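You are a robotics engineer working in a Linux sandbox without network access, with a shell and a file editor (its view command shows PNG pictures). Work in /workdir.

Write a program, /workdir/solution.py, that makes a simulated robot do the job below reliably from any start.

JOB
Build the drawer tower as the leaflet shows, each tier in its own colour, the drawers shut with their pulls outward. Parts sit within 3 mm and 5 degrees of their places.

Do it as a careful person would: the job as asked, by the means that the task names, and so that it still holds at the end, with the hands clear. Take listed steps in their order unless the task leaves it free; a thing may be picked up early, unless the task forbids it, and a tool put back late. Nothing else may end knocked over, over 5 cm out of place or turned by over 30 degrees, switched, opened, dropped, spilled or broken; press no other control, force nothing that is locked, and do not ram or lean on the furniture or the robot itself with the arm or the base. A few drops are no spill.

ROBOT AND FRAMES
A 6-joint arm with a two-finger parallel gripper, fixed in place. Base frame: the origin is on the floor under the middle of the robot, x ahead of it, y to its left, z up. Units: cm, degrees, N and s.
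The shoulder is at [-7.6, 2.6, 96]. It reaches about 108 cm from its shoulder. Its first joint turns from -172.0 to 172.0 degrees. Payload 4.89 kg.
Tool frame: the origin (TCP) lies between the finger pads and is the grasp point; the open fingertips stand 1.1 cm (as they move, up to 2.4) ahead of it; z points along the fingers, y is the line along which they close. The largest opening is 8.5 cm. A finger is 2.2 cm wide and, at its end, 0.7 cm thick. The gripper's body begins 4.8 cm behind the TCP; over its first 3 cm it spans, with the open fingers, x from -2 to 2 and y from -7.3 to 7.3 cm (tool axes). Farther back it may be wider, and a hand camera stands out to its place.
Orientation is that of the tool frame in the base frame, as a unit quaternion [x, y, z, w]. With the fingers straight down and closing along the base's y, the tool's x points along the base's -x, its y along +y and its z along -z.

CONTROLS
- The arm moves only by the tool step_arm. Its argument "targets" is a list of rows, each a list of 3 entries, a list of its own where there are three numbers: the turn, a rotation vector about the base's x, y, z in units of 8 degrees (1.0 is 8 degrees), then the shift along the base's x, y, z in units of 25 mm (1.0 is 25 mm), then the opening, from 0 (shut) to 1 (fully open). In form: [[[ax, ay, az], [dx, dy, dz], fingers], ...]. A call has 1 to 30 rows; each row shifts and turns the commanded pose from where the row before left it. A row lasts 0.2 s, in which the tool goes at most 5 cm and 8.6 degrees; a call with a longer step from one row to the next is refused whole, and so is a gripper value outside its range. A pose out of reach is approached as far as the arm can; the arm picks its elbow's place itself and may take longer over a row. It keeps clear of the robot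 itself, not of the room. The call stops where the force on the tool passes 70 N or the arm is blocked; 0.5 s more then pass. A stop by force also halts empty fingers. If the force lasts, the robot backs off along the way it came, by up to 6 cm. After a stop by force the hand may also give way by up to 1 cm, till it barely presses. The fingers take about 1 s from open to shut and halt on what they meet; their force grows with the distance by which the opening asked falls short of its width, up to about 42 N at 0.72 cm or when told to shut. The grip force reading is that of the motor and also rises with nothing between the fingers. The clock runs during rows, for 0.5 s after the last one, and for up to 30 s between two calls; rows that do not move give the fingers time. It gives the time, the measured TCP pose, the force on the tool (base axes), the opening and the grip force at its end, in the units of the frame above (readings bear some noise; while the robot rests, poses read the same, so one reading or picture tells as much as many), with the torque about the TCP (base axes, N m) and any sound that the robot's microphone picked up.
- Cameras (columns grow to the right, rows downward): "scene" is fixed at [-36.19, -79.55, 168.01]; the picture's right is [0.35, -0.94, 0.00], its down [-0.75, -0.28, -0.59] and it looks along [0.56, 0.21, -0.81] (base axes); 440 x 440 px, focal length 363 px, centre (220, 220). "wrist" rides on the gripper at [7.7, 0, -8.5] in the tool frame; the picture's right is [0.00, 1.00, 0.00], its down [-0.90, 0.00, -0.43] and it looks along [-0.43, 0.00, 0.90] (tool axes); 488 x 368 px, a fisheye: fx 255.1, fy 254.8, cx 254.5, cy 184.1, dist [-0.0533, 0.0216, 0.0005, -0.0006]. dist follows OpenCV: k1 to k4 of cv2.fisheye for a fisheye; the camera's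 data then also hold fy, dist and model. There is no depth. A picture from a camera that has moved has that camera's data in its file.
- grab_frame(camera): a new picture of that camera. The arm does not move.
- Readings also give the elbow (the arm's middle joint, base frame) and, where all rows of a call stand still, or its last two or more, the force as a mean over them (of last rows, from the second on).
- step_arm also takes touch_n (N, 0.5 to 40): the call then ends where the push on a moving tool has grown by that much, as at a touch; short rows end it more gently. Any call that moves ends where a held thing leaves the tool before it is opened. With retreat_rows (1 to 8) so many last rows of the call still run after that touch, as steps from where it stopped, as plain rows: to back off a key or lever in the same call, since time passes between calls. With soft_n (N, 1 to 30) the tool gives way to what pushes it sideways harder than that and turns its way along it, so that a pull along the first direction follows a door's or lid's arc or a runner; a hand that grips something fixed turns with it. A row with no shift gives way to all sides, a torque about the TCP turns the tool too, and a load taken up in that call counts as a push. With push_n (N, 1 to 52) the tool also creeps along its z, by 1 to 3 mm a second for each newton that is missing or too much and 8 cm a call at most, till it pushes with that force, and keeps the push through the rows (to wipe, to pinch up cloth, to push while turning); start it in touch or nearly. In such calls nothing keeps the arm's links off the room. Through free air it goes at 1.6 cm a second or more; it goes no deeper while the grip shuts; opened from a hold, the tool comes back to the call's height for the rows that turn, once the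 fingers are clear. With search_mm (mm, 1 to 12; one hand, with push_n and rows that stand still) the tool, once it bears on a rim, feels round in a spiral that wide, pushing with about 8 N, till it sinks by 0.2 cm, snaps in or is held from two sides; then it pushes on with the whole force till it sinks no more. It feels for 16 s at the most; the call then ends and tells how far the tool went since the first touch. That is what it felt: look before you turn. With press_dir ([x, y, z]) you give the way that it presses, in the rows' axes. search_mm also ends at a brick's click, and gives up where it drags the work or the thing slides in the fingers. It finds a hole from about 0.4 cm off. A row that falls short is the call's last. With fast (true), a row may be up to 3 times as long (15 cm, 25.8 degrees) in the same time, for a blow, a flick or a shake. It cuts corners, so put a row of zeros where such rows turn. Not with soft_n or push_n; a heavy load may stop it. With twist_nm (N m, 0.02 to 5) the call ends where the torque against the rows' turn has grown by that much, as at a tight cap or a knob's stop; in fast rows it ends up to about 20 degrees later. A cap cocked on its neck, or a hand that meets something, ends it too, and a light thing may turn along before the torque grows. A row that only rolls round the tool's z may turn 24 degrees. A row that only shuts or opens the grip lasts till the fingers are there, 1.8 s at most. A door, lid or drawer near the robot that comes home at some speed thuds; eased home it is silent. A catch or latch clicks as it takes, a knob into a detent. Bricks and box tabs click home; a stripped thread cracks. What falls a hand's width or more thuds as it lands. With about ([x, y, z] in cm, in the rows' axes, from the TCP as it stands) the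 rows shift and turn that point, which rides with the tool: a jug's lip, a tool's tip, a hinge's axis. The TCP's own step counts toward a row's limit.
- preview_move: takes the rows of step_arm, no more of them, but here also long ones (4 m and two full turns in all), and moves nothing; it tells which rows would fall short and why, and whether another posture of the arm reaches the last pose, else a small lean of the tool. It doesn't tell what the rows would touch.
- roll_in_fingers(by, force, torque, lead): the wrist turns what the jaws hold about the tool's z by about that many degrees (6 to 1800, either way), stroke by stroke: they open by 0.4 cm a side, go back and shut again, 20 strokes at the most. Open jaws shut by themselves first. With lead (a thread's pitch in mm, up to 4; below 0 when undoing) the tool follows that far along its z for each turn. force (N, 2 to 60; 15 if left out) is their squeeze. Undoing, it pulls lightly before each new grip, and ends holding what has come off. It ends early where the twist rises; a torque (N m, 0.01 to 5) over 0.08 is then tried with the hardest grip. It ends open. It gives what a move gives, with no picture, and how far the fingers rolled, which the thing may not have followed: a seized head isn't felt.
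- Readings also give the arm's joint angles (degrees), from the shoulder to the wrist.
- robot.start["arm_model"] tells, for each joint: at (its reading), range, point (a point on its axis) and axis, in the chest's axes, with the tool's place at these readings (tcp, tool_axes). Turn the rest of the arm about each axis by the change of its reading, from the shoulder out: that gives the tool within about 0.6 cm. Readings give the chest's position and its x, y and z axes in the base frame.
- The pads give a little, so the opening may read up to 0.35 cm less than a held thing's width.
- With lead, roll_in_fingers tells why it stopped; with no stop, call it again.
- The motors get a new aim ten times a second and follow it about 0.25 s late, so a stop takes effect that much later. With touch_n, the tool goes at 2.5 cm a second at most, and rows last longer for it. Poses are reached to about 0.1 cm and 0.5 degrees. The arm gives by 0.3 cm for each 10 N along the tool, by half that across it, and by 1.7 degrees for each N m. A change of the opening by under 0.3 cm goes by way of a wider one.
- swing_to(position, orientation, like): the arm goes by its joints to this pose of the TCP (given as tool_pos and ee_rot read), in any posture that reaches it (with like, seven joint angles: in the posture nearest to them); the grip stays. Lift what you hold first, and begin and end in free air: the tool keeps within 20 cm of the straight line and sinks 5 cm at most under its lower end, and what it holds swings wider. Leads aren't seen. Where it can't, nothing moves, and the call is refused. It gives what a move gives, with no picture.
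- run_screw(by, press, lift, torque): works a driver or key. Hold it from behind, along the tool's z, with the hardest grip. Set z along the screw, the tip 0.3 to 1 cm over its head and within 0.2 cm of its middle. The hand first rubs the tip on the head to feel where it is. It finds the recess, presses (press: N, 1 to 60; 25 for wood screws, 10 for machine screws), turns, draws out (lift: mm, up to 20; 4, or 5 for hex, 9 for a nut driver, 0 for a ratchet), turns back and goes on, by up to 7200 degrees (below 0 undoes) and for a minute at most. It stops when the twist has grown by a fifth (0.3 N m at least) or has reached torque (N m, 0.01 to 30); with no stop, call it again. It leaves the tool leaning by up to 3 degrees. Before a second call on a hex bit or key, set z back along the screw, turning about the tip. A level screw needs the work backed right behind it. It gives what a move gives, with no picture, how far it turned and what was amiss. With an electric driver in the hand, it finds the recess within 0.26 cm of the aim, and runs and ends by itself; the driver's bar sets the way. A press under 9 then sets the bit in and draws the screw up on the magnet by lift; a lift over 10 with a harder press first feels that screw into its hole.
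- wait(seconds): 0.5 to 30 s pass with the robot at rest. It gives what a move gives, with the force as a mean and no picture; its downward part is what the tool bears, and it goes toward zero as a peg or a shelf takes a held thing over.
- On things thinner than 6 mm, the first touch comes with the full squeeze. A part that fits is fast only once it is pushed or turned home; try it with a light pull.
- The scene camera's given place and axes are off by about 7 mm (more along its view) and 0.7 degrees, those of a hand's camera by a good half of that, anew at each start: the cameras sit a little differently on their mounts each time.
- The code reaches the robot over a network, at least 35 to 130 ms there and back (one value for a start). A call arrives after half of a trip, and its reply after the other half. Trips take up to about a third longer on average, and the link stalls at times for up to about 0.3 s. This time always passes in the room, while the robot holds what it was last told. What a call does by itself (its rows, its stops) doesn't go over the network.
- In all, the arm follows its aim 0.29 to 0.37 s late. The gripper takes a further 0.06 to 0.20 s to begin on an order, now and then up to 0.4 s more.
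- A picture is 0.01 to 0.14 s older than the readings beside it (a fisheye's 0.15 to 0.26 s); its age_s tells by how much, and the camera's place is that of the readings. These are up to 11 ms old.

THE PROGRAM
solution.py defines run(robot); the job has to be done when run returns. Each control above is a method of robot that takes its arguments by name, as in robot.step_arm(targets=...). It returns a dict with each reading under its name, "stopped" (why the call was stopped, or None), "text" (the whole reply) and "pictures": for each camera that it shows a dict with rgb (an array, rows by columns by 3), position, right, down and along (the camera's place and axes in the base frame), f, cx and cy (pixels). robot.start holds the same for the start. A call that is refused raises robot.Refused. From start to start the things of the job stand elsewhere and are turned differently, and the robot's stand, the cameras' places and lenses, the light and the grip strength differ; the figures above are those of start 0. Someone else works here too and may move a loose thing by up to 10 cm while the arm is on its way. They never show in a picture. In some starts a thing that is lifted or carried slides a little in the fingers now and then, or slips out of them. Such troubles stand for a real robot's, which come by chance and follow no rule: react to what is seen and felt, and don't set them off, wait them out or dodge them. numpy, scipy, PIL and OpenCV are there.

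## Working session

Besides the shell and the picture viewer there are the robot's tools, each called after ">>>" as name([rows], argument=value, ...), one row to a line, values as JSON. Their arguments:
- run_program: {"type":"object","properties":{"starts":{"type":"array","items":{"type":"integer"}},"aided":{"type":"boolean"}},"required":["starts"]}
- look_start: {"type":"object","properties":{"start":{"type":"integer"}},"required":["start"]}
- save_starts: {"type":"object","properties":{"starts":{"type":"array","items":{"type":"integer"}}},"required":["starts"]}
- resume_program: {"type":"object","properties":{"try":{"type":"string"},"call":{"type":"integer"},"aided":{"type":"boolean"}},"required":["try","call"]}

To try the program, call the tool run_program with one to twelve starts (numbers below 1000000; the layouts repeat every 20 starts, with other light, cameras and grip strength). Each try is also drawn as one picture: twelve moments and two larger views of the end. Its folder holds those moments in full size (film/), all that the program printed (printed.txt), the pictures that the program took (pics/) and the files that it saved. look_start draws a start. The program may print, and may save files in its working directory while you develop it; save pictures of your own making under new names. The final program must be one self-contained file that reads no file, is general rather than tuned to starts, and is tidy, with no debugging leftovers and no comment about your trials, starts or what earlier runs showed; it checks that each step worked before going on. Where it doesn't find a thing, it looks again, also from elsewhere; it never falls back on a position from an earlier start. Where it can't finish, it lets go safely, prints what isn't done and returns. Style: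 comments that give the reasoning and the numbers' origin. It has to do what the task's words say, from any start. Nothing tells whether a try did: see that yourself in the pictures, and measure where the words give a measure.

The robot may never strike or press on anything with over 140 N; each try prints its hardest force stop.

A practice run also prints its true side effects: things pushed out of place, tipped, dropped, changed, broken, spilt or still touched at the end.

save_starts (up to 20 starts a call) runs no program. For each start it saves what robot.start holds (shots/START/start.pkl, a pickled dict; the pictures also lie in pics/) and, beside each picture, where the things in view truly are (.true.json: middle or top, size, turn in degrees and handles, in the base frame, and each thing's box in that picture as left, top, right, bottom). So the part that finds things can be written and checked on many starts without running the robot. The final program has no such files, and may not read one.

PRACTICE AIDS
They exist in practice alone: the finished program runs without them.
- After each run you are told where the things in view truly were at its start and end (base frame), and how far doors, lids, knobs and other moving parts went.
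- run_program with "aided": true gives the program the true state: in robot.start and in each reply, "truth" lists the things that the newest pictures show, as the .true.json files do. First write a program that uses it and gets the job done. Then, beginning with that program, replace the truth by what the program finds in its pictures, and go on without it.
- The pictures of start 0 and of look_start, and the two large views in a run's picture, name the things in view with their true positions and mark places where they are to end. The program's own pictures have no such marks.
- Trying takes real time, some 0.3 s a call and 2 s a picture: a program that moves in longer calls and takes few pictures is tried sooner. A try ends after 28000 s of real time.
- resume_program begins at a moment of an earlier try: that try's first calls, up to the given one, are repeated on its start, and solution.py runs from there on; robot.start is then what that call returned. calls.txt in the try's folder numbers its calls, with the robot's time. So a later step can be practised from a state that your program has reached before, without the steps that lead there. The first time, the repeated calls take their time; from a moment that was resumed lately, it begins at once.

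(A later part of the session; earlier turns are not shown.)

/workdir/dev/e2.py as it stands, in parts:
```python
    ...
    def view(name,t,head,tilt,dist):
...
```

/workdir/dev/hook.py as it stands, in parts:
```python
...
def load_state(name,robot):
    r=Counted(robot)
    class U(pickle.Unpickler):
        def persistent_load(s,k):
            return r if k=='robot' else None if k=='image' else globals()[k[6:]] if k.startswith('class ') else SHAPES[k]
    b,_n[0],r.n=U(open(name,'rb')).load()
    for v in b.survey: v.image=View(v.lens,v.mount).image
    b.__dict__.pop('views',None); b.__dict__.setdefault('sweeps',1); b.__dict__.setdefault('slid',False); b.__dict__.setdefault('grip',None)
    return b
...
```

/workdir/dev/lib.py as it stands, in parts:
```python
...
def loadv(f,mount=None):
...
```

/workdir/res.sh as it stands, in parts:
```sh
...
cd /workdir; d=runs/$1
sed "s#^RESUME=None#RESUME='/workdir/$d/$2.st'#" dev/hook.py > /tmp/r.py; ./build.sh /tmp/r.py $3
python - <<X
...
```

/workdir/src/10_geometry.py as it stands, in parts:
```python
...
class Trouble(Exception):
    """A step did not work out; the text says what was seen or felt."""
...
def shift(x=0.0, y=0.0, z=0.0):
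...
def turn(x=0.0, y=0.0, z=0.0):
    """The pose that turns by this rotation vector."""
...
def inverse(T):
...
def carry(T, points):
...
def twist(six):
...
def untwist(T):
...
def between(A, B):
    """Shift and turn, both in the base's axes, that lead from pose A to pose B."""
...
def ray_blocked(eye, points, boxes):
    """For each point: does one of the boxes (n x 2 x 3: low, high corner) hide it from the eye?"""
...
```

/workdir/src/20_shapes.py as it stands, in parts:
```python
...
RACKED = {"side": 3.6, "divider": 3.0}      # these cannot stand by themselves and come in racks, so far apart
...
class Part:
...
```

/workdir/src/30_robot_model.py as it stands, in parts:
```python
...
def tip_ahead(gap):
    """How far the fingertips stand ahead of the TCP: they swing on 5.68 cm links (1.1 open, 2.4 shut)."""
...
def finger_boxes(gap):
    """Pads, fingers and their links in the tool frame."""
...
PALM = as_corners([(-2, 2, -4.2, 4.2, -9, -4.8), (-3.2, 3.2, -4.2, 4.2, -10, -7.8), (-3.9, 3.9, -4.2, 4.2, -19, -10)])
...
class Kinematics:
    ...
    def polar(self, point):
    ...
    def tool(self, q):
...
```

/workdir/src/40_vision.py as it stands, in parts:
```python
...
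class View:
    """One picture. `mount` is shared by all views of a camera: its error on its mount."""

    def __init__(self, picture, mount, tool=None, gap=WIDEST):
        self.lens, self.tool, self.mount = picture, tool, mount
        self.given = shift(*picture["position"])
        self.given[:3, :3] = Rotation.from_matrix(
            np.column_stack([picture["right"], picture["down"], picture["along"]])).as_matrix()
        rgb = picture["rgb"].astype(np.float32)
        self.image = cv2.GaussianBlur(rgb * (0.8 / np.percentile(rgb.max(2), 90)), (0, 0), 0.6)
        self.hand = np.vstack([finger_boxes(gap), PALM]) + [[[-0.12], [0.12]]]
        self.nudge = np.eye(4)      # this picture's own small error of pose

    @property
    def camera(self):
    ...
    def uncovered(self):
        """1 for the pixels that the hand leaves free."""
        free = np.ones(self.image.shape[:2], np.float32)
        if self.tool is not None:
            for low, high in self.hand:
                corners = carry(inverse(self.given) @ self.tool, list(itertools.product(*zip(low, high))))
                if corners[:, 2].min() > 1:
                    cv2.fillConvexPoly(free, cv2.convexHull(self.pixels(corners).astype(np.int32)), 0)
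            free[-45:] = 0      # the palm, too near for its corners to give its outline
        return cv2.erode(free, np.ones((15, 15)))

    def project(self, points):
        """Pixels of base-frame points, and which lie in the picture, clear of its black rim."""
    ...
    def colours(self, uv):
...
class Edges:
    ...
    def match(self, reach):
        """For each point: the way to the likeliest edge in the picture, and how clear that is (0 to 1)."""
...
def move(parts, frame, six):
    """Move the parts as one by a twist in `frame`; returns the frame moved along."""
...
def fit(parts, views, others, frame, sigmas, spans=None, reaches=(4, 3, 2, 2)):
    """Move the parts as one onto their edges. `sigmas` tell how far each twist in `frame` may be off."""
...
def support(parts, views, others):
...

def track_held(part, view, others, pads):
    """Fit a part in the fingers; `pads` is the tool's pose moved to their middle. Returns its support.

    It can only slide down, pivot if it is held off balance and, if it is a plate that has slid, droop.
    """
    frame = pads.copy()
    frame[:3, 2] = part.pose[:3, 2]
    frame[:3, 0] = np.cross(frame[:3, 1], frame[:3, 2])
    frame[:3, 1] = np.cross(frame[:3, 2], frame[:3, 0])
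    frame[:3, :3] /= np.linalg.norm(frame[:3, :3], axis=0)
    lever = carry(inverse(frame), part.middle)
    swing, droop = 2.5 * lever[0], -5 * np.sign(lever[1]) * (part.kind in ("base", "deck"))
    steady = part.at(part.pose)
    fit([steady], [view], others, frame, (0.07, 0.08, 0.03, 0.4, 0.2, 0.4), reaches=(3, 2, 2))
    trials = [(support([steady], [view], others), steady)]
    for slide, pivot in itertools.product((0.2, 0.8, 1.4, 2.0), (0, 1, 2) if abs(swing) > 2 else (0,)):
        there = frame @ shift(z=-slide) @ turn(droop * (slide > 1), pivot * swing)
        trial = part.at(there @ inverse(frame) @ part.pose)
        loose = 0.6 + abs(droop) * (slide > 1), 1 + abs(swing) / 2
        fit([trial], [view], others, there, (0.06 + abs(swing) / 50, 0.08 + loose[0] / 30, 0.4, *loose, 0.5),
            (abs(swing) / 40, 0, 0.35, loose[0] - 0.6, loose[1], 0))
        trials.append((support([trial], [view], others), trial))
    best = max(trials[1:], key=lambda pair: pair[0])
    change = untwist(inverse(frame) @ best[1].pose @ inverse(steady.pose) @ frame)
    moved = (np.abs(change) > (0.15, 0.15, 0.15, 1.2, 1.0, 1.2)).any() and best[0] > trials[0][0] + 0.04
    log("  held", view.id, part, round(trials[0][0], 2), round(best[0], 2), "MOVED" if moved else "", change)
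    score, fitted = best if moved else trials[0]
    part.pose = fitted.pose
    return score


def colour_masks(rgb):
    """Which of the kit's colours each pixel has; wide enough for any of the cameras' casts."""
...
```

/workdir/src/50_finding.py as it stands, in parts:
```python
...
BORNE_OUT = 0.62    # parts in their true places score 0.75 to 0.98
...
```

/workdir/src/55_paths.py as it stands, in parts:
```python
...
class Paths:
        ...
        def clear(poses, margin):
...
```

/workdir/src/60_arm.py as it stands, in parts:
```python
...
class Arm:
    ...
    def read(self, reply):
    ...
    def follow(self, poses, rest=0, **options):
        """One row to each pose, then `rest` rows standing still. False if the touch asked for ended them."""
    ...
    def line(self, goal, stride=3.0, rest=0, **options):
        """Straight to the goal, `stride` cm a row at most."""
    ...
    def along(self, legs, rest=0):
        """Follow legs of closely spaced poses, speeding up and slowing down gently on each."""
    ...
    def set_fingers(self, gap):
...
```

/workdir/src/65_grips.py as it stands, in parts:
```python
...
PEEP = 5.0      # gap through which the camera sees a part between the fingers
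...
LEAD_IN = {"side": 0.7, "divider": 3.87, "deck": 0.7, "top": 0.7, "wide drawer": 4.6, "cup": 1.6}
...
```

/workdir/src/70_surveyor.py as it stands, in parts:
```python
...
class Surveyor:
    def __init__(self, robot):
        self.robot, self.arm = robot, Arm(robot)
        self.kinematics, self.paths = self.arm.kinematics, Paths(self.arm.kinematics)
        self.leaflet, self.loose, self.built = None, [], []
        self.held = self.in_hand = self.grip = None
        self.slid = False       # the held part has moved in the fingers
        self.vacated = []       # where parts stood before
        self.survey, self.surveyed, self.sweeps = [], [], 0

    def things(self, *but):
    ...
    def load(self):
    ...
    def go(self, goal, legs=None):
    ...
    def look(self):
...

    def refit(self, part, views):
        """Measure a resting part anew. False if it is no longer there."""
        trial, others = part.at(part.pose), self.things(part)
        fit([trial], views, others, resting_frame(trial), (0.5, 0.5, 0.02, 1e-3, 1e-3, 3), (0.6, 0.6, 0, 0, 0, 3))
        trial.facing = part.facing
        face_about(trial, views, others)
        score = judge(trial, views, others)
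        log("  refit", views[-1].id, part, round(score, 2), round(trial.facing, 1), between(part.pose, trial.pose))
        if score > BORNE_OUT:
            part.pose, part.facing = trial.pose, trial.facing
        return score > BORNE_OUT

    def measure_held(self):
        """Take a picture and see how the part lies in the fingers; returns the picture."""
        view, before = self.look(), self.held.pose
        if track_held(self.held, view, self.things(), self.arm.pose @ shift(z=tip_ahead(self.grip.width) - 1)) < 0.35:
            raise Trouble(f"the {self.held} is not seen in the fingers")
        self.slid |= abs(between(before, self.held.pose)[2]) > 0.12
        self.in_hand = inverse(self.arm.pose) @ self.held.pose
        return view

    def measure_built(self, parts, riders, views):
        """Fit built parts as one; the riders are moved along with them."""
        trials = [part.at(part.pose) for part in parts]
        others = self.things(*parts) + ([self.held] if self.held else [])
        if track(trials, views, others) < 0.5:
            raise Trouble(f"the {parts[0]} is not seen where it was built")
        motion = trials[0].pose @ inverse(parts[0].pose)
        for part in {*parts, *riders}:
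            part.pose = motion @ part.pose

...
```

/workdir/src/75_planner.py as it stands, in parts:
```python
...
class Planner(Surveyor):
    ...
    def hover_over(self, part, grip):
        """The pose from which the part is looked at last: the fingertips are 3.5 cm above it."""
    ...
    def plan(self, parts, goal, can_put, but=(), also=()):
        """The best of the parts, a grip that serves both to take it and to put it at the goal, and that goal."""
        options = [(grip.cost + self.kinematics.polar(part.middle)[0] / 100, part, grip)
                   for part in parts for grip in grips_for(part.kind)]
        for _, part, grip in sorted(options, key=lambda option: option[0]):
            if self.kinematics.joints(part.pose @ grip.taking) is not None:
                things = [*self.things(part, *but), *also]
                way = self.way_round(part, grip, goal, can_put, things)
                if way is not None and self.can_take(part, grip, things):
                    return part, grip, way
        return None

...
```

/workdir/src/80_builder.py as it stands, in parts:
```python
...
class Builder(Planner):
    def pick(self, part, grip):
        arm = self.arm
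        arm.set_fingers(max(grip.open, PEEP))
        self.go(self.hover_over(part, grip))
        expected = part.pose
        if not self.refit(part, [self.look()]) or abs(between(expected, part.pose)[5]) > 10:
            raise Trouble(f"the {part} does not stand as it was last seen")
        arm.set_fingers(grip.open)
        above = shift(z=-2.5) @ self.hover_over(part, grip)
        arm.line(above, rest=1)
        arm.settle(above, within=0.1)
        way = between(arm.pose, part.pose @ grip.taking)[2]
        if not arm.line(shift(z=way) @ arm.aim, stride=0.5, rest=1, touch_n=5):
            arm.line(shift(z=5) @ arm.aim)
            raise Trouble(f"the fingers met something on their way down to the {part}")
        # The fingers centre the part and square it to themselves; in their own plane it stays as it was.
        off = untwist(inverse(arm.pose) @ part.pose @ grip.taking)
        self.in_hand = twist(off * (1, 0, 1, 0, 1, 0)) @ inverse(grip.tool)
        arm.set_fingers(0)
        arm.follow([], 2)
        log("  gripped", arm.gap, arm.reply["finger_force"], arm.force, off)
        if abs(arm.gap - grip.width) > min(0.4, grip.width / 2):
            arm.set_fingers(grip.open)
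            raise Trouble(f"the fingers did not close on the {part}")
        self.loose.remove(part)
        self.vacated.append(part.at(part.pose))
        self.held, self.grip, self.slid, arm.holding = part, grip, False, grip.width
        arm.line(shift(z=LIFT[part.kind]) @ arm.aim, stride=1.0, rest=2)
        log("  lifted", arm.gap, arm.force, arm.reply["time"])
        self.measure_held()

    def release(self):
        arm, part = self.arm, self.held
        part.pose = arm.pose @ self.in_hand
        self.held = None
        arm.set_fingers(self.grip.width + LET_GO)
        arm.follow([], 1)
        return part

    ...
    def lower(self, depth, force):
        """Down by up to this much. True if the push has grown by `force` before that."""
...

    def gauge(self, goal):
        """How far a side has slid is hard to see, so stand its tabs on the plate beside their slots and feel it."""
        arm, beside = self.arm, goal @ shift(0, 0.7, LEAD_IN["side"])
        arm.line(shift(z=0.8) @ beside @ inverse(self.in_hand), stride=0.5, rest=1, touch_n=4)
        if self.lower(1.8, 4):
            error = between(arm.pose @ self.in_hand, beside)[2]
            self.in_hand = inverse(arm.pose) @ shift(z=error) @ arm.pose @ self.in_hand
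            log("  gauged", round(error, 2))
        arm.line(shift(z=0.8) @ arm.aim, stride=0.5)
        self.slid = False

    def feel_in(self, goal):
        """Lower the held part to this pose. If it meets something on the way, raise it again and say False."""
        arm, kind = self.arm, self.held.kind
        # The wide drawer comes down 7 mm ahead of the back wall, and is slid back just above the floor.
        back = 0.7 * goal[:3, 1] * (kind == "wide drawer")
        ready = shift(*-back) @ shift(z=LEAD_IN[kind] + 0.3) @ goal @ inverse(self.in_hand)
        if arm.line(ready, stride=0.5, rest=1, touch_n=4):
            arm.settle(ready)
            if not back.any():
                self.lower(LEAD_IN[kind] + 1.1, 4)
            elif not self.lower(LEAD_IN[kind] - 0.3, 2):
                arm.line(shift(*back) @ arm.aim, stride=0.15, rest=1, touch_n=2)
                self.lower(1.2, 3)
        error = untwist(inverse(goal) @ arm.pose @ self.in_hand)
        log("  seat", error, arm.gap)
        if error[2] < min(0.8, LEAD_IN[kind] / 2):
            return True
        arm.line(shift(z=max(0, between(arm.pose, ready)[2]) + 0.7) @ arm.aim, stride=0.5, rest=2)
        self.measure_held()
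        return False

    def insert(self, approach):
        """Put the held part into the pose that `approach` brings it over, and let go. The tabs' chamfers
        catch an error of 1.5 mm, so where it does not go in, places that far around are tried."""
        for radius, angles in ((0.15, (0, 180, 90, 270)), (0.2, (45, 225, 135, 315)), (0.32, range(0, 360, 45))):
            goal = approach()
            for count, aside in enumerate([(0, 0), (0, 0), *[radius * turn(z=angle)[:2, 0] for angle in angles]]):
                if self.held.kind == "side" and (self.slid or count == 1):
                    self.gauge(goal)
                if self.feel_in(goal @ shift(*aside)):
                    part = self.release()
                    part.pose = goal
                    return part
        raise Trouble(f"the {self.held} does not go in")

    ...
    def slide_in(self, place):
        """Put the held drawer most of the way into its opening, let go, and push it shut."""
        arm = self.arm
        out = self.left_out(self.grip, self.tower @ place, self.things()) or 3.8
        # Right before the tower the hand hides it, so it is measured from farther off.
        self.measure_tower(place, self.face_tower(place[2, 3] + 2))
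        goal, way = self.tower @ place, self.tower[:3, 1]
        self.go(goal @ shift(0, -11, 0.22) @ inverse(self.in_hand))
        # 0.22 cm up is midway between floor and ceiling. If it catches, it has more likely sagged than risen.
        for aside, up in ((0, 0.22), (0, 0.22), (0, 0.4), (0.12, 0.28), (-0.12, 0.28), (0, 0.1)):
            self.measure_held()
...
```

View /workdir/v/a.png

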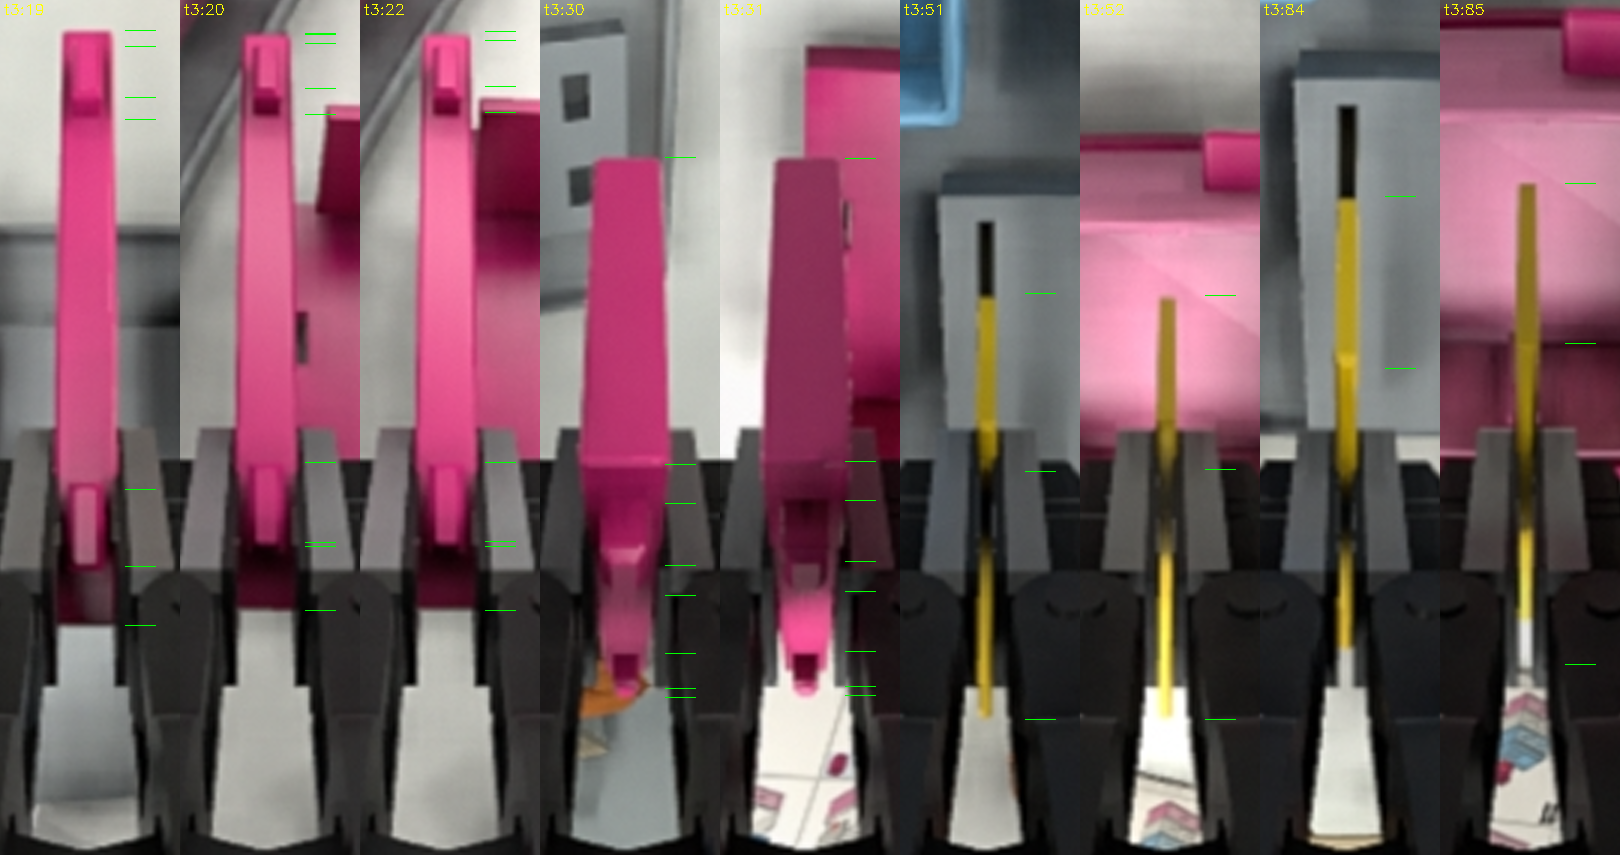

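```bash
cd /workdir && python - <<'X'
p='src/40_vision.py'; s=open(p).read()
s=s.replace('''        self.hand = np.vstack([finger_boxes(gap), PALM]) + [[[-0.12], [0.12]]]
''','''        self.hand = np.vstack([finger_boxes(gap), PALM - [0, 0, 0.8]]) + [[[-0.12], [0.12]]]    # the palm's rim is cut back
''')
s=s.replace('''            free[-45:] = 0      # the palm, too near for its corners to give its outline''','''            free[-self.PALM_ROWS:] = 0      # too near for its corners to give its outline''')
s=s.replace('''its error on its mount."""

''','''its error on its mount."""

    PALM_ROWS = 45      # the palm takes up so many of the hand camera's lowest rows

''')
old=s[s.index('def track_held('):s.index('    lever = carry(inverse(frame), part.middle)')]
new='''def grip_frame(part, pads):
    """Axes at the pads' middle: y is the line along which they close, z the held part's own."""
    frame = pads.copy()
    frame[:3, 2] = part.pose[:3, 2]
    frame[:3, 0] = np.cross(frame[:3, 1], frame[:3, 2])
    frame[:3, 1] = np.cross(frame[:3, 2], frame[:3, 0])
    frame[:3, :3] /= np.linalg.norm(frame[:3, :3], axis=0)
    return frame


def track_edgewise(part, view, frame):
    """Fit a side or divider in the fingers, from the pose in which it was taken. True if it has moved.

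    The camera sees it edge-on, so only its few short cross edges tell how it lies in its own plane.
    """
    shape, reach = part.shape, 50
    cross = np.abs(shape.along[:, 0]) > 0.5
    corners, first = np.unique((shape.points + 0.012 * shape.outward)[cross] * (0, 1, 1), axis=0, return_index=True)
    seen = ~ray_blocked(carry(inverse(part.pose), view.camera[:3, 3]), corners, shape.boxes)
    points = carry(part.pose, corners[seen])
    uv = view.project(points)[0]
    columns = uv[:, None] + np.arange(-2 * reach - 1, 2 * reach + 2)[:, None] * [0, 0.5]
    colour = sum(view.colours(columns + [across, 0]) for across in (-1.5, 0, 1.5)) / 3
    change = np.linalg.norm(colour[:, 2:] - colour[:, :-2], axis=2)
    sharp = np.maximum(0, change - 0.8 * cv2.blur(change, (13, 1)))     # shadows change the colour slowly
    worth = sharp / (sharp + 0.008) * np.where(shape.outer[cross][first][seen], 1, 0.6)[:, None]
    if part.kind == "divider":      # it has three such edges at most, but nothing else has its colour
        own = colour_masks(colour[:, 1:-1])[part.colour]
        for end, inward in ((uv[:, 1].argmin(), 1), (uv[:, 1].argmax(), -1)):
            worth[end] += 1.5 * (np.convolve(own[end], inward * np.sign(np.arange(8, -9, -1)) / 8, "same"))
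    worth *= columns[:, 1:-1, 1] < len(view.image) - view.PALM_ROWS

    loose = 1.2 + 1.2 * abs(carry(inverse(frame), part.middle)[0])      # held off balance, it pivots more
    aside, down, pivot = (axis.ravel() for axis in np.meshgrid(
        np.arange(-12, 13) / 30, np.arange(-4, 45) / 20, np.arange(-18, 19) / 6 * loose))
    local = carry(inverse(frame), points)
    flat = (local[:, 0] + 1j * local[:, 2]) * np.exp(-1j * np.radians(pivot))[:, None] + (aside - 1j * down)[:, None]
    moved = np.dstack([flat.real, np.broadcast_to(local[:, 1], flat.shape), flat.imag])
    ways = view.project(carry(frame, moved.reshape(-1, 3)))[0][:, 1].reshape(flat.shape) - uv[:, 1]
    scores = worth[np.arange(len(uv)), np.round(2 * (ways + reach)).astype(int).clip(0, 4 * reach)].sum(1)
    # The edges are rounded, so a part that has not moved may seem 1.5 mm too high and a little turned.
    steady = (down < 0.06) & (np.abs(pivot) < 0.7)
    scores += 0.5 * steady - 0.15 * ((aside / 0.15) ** 2 + (pivot / loose) ** 2 + np.abs(down))
    best = scores.argmax()
    log("  edgewise", view.id, part, len(uv), round(scores[best], 1), np.array([aside[best], down[best], pivot[best]]), "" if steady[best] else "MOVED")
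    six = np.array([aside[best], 0, -down[best], 0, pivot[best], 0])
    frame = move([part], frame, six * (1, 0, 0, 0, 0, 0) if steady[best] else six)
    fit([part], [view], [], frame, (0.02, 0.08, 0.02, 0.4, 0.1, 0.4), reaches=(3, 2, 2))
    return not steady[best]


def track_held(part, view, others, frame):
    """Fit any other part in the fingers, from the pose in which it was last seen.

    It can only slide down, pivot if it is held off balance and, if it is a plate that has slid, droop.
    """
'''
s=s.replace(old,new)
s=s.replace('''    score, fitted = best if moved else trials[0]
    part.pose = fitted.pose
    return score
''','''    part.pose = (best if moved else trials[0])[1].pose
''')
open(p,'w').write(s)

p='src/70_surveyor.py'; s=open(p).read()
old=s[s.index('        view, before = self.look(), self.held.pose'):s.index('    def measure_built(')]
new='''        view, part, tool = self.look(), self.held, self.arm.pose
        pads = tool @ shift(z=tip_ahead(self.grip.width) - 1)
        if part.kind in RACKED:
            part.pose = tool @ self.as_taken
            self.slid = track_edgewise(part, view, grip_frame(part, pads))
        else:
            track_held(part, view, self.things(), grip_frame(part, pads))
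        if support([part], [view], self.things()) < 0.35:
            raise Trouble(f"the {part} is not seen in the fingers")
        self.in_hand = inverse(tool) @ part.pose
        return view

'''
s=s.replace(old,new)
s=s.replace('''        self.held = self.in_hand = self.grip = None
''','''        self.held = self.grip = None
        self.in_hand = self.as_taken = None     # the held part's pose in the tool frame, now and at first
''')
s=s.replace('''    def refit(self, part, views):''','''    def refit(self, part, views, enough=BORNE_OUT):''')
s=s.replace('''        if score > BORNE_OUT:
            part.pose, part.facing = trial.pose, trial.facing
        return score > BORNE_OUT''','''        if score > enough:
            part.pose, part.facing = trial.pose, trial.facing
        return score > enough''')
s=s.replace('''        self.vacated = []       # where parts stood before
''','''        self.vacated = []       # where parts stood before
        self.failed = []        # the grips that have come to nothing in the present step
''')
open(p,'w').write(s)

p='src/75_planner.py'; s=open(p).read()
s=s.replace('''options = [(grip.cost + self.kinematics.polar(part.middle)[0] / 100, part, grip)''','''options = [(grip.cost + 1.5 * self.failed.count(grip) + self.kinematics.polar(part.middle)[0] / 100, part, grip)''')
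open(p,'w').write(s)

p='src/80_builder.py'; s=open(p).read()
s=s.replace('''        arm.set_fingers(max(grip.open, PEEP))
        self.go(self.hover_over(part, grip))
        expected = part.pose
        if not self.refit(part, [self.look()]) or abs(between(expected, part.pose)[5]) > 10:
''','''        # A part that has been found at the same place again and again is there, even if it shows poorly from close by.
        expected, enough = part.pose, max(0.42, BORNE_OUT - 0.06 * len(self.failed))
        self.failed.append(grip)
        arm.set_fingers(max(grip.open, PEEP))
        self.go(self.hover_over(part, grip))
        if not self.refit(part, [self.look()], enough) or abs(between(expected, part.pose)[5]) > 10:
''')
old=s[s.index('        # The fingers centre the part and square it'):s.index('        self.loose.remove(part)\n        self.vacated')]
s=s.replace(old,'''        self.close_on(part, grip)
        self.failed.clear()
''')
s=s.replace('''        self.held, self.grip, self.slid, arm.holding = part, grip, False, grip.width
''','')
s=s.replace('''    def release(self):''','''    def close_on(self, part, grip, tipped=True):
        """The fingers centre the part and square it to themselves; in their own plane it stays as it was."""
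        arm = self.arm
        off = untwist(inverse(arm.pose) @ part.pose @ (grip.taking if tipped else grip.tool))
        arm.set_fingers(0)
        arm.follow([], 2)
        log("  gripped", arm.gap, arm.reply["finger_force"], arm.force, off)
        if abs(arm.gap - grip.width) > min(0.4, grip.width / 2):
            arm.set_fingers(grip.open)
            raise Trouble(f"the fingers did not close on the {part}")
        self.in_hand = self.as_taken = twist(off * (1, 0, 1, 0, 1, 0)) @ inverse(grip.tool)
        self.held, self.grip, arm.holding = part, grip, grip.width

    def release(self):''')
old=s[s.index('    def gauge(self, goal):'):s.index('    def feel_in(self, goal):')]
new='''    def square_up(self, goal):
        """Stand a side that has slid on its tabs, just beside their slots, and grip it anew."""
        arm, part, beside = self.arm, self.held, goal @ shift(0, 0.7, LEAD_IN["side"])
        arm.line(shift(z=0.7) @ beside @ inverse(self.in_hand), stride=0.3, rest=1, touch_n=3)
        if self.lower(1.8, 2.5):
            standing = untwist(inverse(beside) @ arm.pose @ self.in_hand)
            log("  stood", standing)
            part.pose = beside @ shift(y=standing[1])
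            arm.set_fingers(self.grip.width + 0.5)      # so little that it cannot fall over
            arm.line(part.pose @ self.grip.tool, stride=0.3, rest=2, touch_n=4)
            self.close_on(part, self.grip, tipped=False)
        arm.line(shift(z=0.6) @ arm.aim, stride=0.5, rest=2)
        self.measure_held()

'''
s=s.replace(old,new)
s=s.replace("        if error[2] < min(0.8, LEAD_IN[kind] / 2):","        if error[2] < LEAD_IN[kind] / 2:")
s=s.replace('''                if self.held.kind == "side" and (self.slid or count == 1):
                    self.gauge(goal)
''','''                if self.held.kind == "side" and (count == 2 or self.slid and count == 0):
                    self.square_up(goal)
''')
s=s.replace("(0.15, (0, 180, 90, 270))","(0.15, (90, 270, 0, 180))")
s=s.replace('''            for count, aside in enumerate([(0, 0), (0, 0), *[radius * turn(z=angle)[:2, 0] for angle in angles]]):
''','''            asides = [radius * turn(z=angle)[:2, 0] for angle in angles]
            if self.held.kind == "wide drawer":     # only its width is tight
                asides = [aside for aside in asides if abs(aside[0]) > 0.1]
            for count, aside in enumerate([(0, 0), (0, 0), *asides]):
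''')
s=s.replace("((0, 0.22), (0, 0.22), (0, 0.4), (0.12, 0.28), (-0.12, 0.28), (0, 0.1))","((0, 0.24), (0, 0.4), (0.12, 0.28), (-0.12, 0.28), (0, 0.1), (0, 0.55))")
s=s.replace("# 0.22 cm up is midway","# 0.24 cm up is about midway")
open(p,'w').write(s)
p='dev/hook.py'; s=open(p).read()
s=s.replace("b.__dict__.setdefault('grip',None)","b.__dict__.setdefault('grip',None); b.__dict__.setdefault('failed',[]); b.__dict__.setdefault('as_taken',b.in_hand)")
s=s.replace("    for v in b.survey: v.image=View(v.lens,v.mount).image","    for v in b.survey: v.image=View(v.lens,v.mount).image\n    b.failed=[]")
open(p,'w').write(s)
X
cat > dev/t34.py <<'X'
exec(open('/workdir/dev/lib.py').read())
def log(*a): print(*a,'| lever %.1f'%lever)
import re
for r in sys.argv[1].split(','):
    ref=None
    for l in open('runs/%s/log.txt'%r):
        if 'gripped' in l: ref=None
        m=re.match(r'  (?:held|edgewise) (\d+) \w+ (side|divider)',l)
        if not m: continue
        i=int(m[1]); f='runs/%s/v%03d.pk'%(r,i); v=loadv(f); p=Part(*pickle.load(open(f,'rb'))[4][-1])
        if ref is None: ref=inverse(v.tool)@p.pose; cnt=0
        cnt+=1
        if cnt>2: continue
        p.pose=v.tool@ref; fr=grip_frame(p,v.tool@shift(z=1.4)); lever=carry(inverse(fr),p.middle)[0]
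        t=time.time(); track_edgewise(p,v,fr)
print(time.time()-t)
X
python dev/t34.py 028_start0,028_start14,028_start3 | cut -c11-
```

```text
 019 pink side 8 5.6 [-0.03 -0.05  0.  ]  | lever 0.4
 020 pink side 8 5.5 [0.   0.35 0.  ] MOVED | lever 0.4
 024 pink side 8 5.2 [ 0.1   0.05 -0.31]  | lever 0.5
 025 pink side 8 6.0 [0.03 0.   0.  ]  | lever 0.5
 032 yellow divider 3 6.0 [-0.1   0.05  0.66]  | lever -0.1
 033 yellow divider 3 3.9 [-0.13  0.05  0.44]  | lever -0.1
 036 yellow divider 3 5.8 [-0.07  0.05  0.64]  | lever -0.1
 037 yellow divider 3 4.3 [-0.1   0.05  0.21]  | lever -0.1
 047 white side 8 5.8 [ 0.   -0.1   0.42]  | lever 0.0
 048 white side 8 6.0 [-0.03 -0.15 -0.42]  | lever 0.0
 051 white side 8 6.4 [ 0.   -0.1  -0.47]  | lever 0.2
 052 white side 8 5.5 [ 0.03 -0.05 -0.47]  | lever 0.2
 060 blue side 8 5.3 [ 0.07  0.05 -0.66]  | lever 0.1
 061 blue side 8 5.5 [-0.07 -0.1  -0.66]  | lever 0.1
 064 blue side 8 5.5 [ 0.   -0.1  -0.21]  | lever -0.0
 065 blue side 8 5.7 [-0.07 -0.1  -0.62]  | lever -0.0
 019 pink side 8 4.5 [ 0.03  0.   -0.6 ]  | lever 0.0
 020 pink side 8 4.7 [ 0.07 -0.1  -0.6 ]  | lever 0.0
 024 pink side 8 4.3 [-0.13 -0.15 -0.63]  | lever 0.0
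 025 pink side 8 4.8 [ 0.07  0.   -0.63]  | lever 0.0
 033 yellow divider 3 5.9 [0.1  0.05 0.22]  | lever -0.1
 034 yellow divider 3 3.6 [0.17 0.55 0.45] MOVED | lever -0.1
 037 yellow divider 3 5.1 [0.13 0.   0.68]  | lever 0.1
 038 yellow divider 3 3.6 [0.1  0.05 0.23]  | lever 0.1
 046 white side 8 5.0 [ 0.03 -0.15 -0.21]  | lever -0.1
 047 white side 8 4.2 [-0.07 -0.2  -0.42]  | lever -0.1
 050 white side 8 4.7 [ 0.   -0.15 -0.64]  | lever 0.1
 051 white side 8 4.2 [ 0.1  -0.05 -0.43]  | lever 0.1
 059 blue side 8 4.7 [0.   0.05 0.44]  | lever -0.1
 060 blue side 8 4.9 [-0.03  0.55 -0.88] MOVED | lever -0.1
 063 blue side 8 4.5 [0.2  0.7  0.21] MOVED | lever 0.1
 064 blue side 8 4.9 [0.   0.25 0.21] MOVED | lever 0.1
 019 pink side 8 5.7 [ 0.07 -0.05  0.  ]  | lever -3.3
 020 pink side 8 5.4 [-0.13 -0.05 -2.56] MOVED | lever -3.3
 030 pink side 8 5.4 [ 0.1  -0.15  0.  ]  | lever 0.6
 031 pink side 8 6.6 [ 0.   -0.15  0.  ]  | lever 0.6
 041 yellow divider 3 5.2 [0.17 0.05 0.  ]  | lever 0.0
 042 yellow divider 3 4.0 [0.17 0.05 0.  ]  | lever 0.0
 051 yellow divider 3 3.9 [ 0.37 -0.2   0.62]  | lever 2.1
 052 yellow divider 3 2.9 [ 0.  -0.1  0. ]  | lever 2.1
 084 yellow divider 3 3.5 [ 0.4  -0.2   0.27]  | lever 0.3
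 085 yellow divider 3 2.9 [-0.13  0.35 -0.53] MOVED | lever 0.3
 127 yellow divider 3 2.5 [-0.03  1.35 -0.27] MOVED | lever 0.3
 128 yellow divider 3 2.0 [-0.13  1.3   0.8 ] MOVED | lever 0.3
 147 yellow divider 3 2.2 [-0.17  1.25 -0.52] MOVED | lever 0.3
 148 yellow divider 3 1.8 [-0.1   1.3  -1.04] MOVED | lever 0.3
8865356445
```

```bash
cd /workdir && wc -l src/*.py && cat build.sh res.sh
```

```text
     4 src/05_log.py
   125 src/10_geometry.py
   156 src/20_shapes.py
   105 src/30_robot_model.py
   378 src/40_vision.py
   239 src/50_finding.py
   105 src/55_paths.py
   107 src/60_arm.py
    81 src/65_grips.py
   258 src/70_surveyor.py
   117 src/75_planner.py
   362 src/80_builder.py
    12 src/90_run.py
  2049 total
#!/bin/sh
# ./build.sh [dev files]: practice builds append development hooks
cd /workdir && cat src/*.py "$@" > solution.py && python -m py_compile solution.py
#!/bin/sh
# ./res.sh RUN_startN STATE(s05|t050) [dev file]: build for resuming; prints the call number
cd /workdir; d=runs/$1
sed "s#^RESUME=None#RESUME='/workdir/$d/$2.st'#" dev/hook.py > /tmp/r.py; ./build.sh /tmp/r.py $3
python - <<X
exec(open('/workdir/dev/off.py').read()); print('$d call',state('$d/$2.st').robot.n)
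X
```

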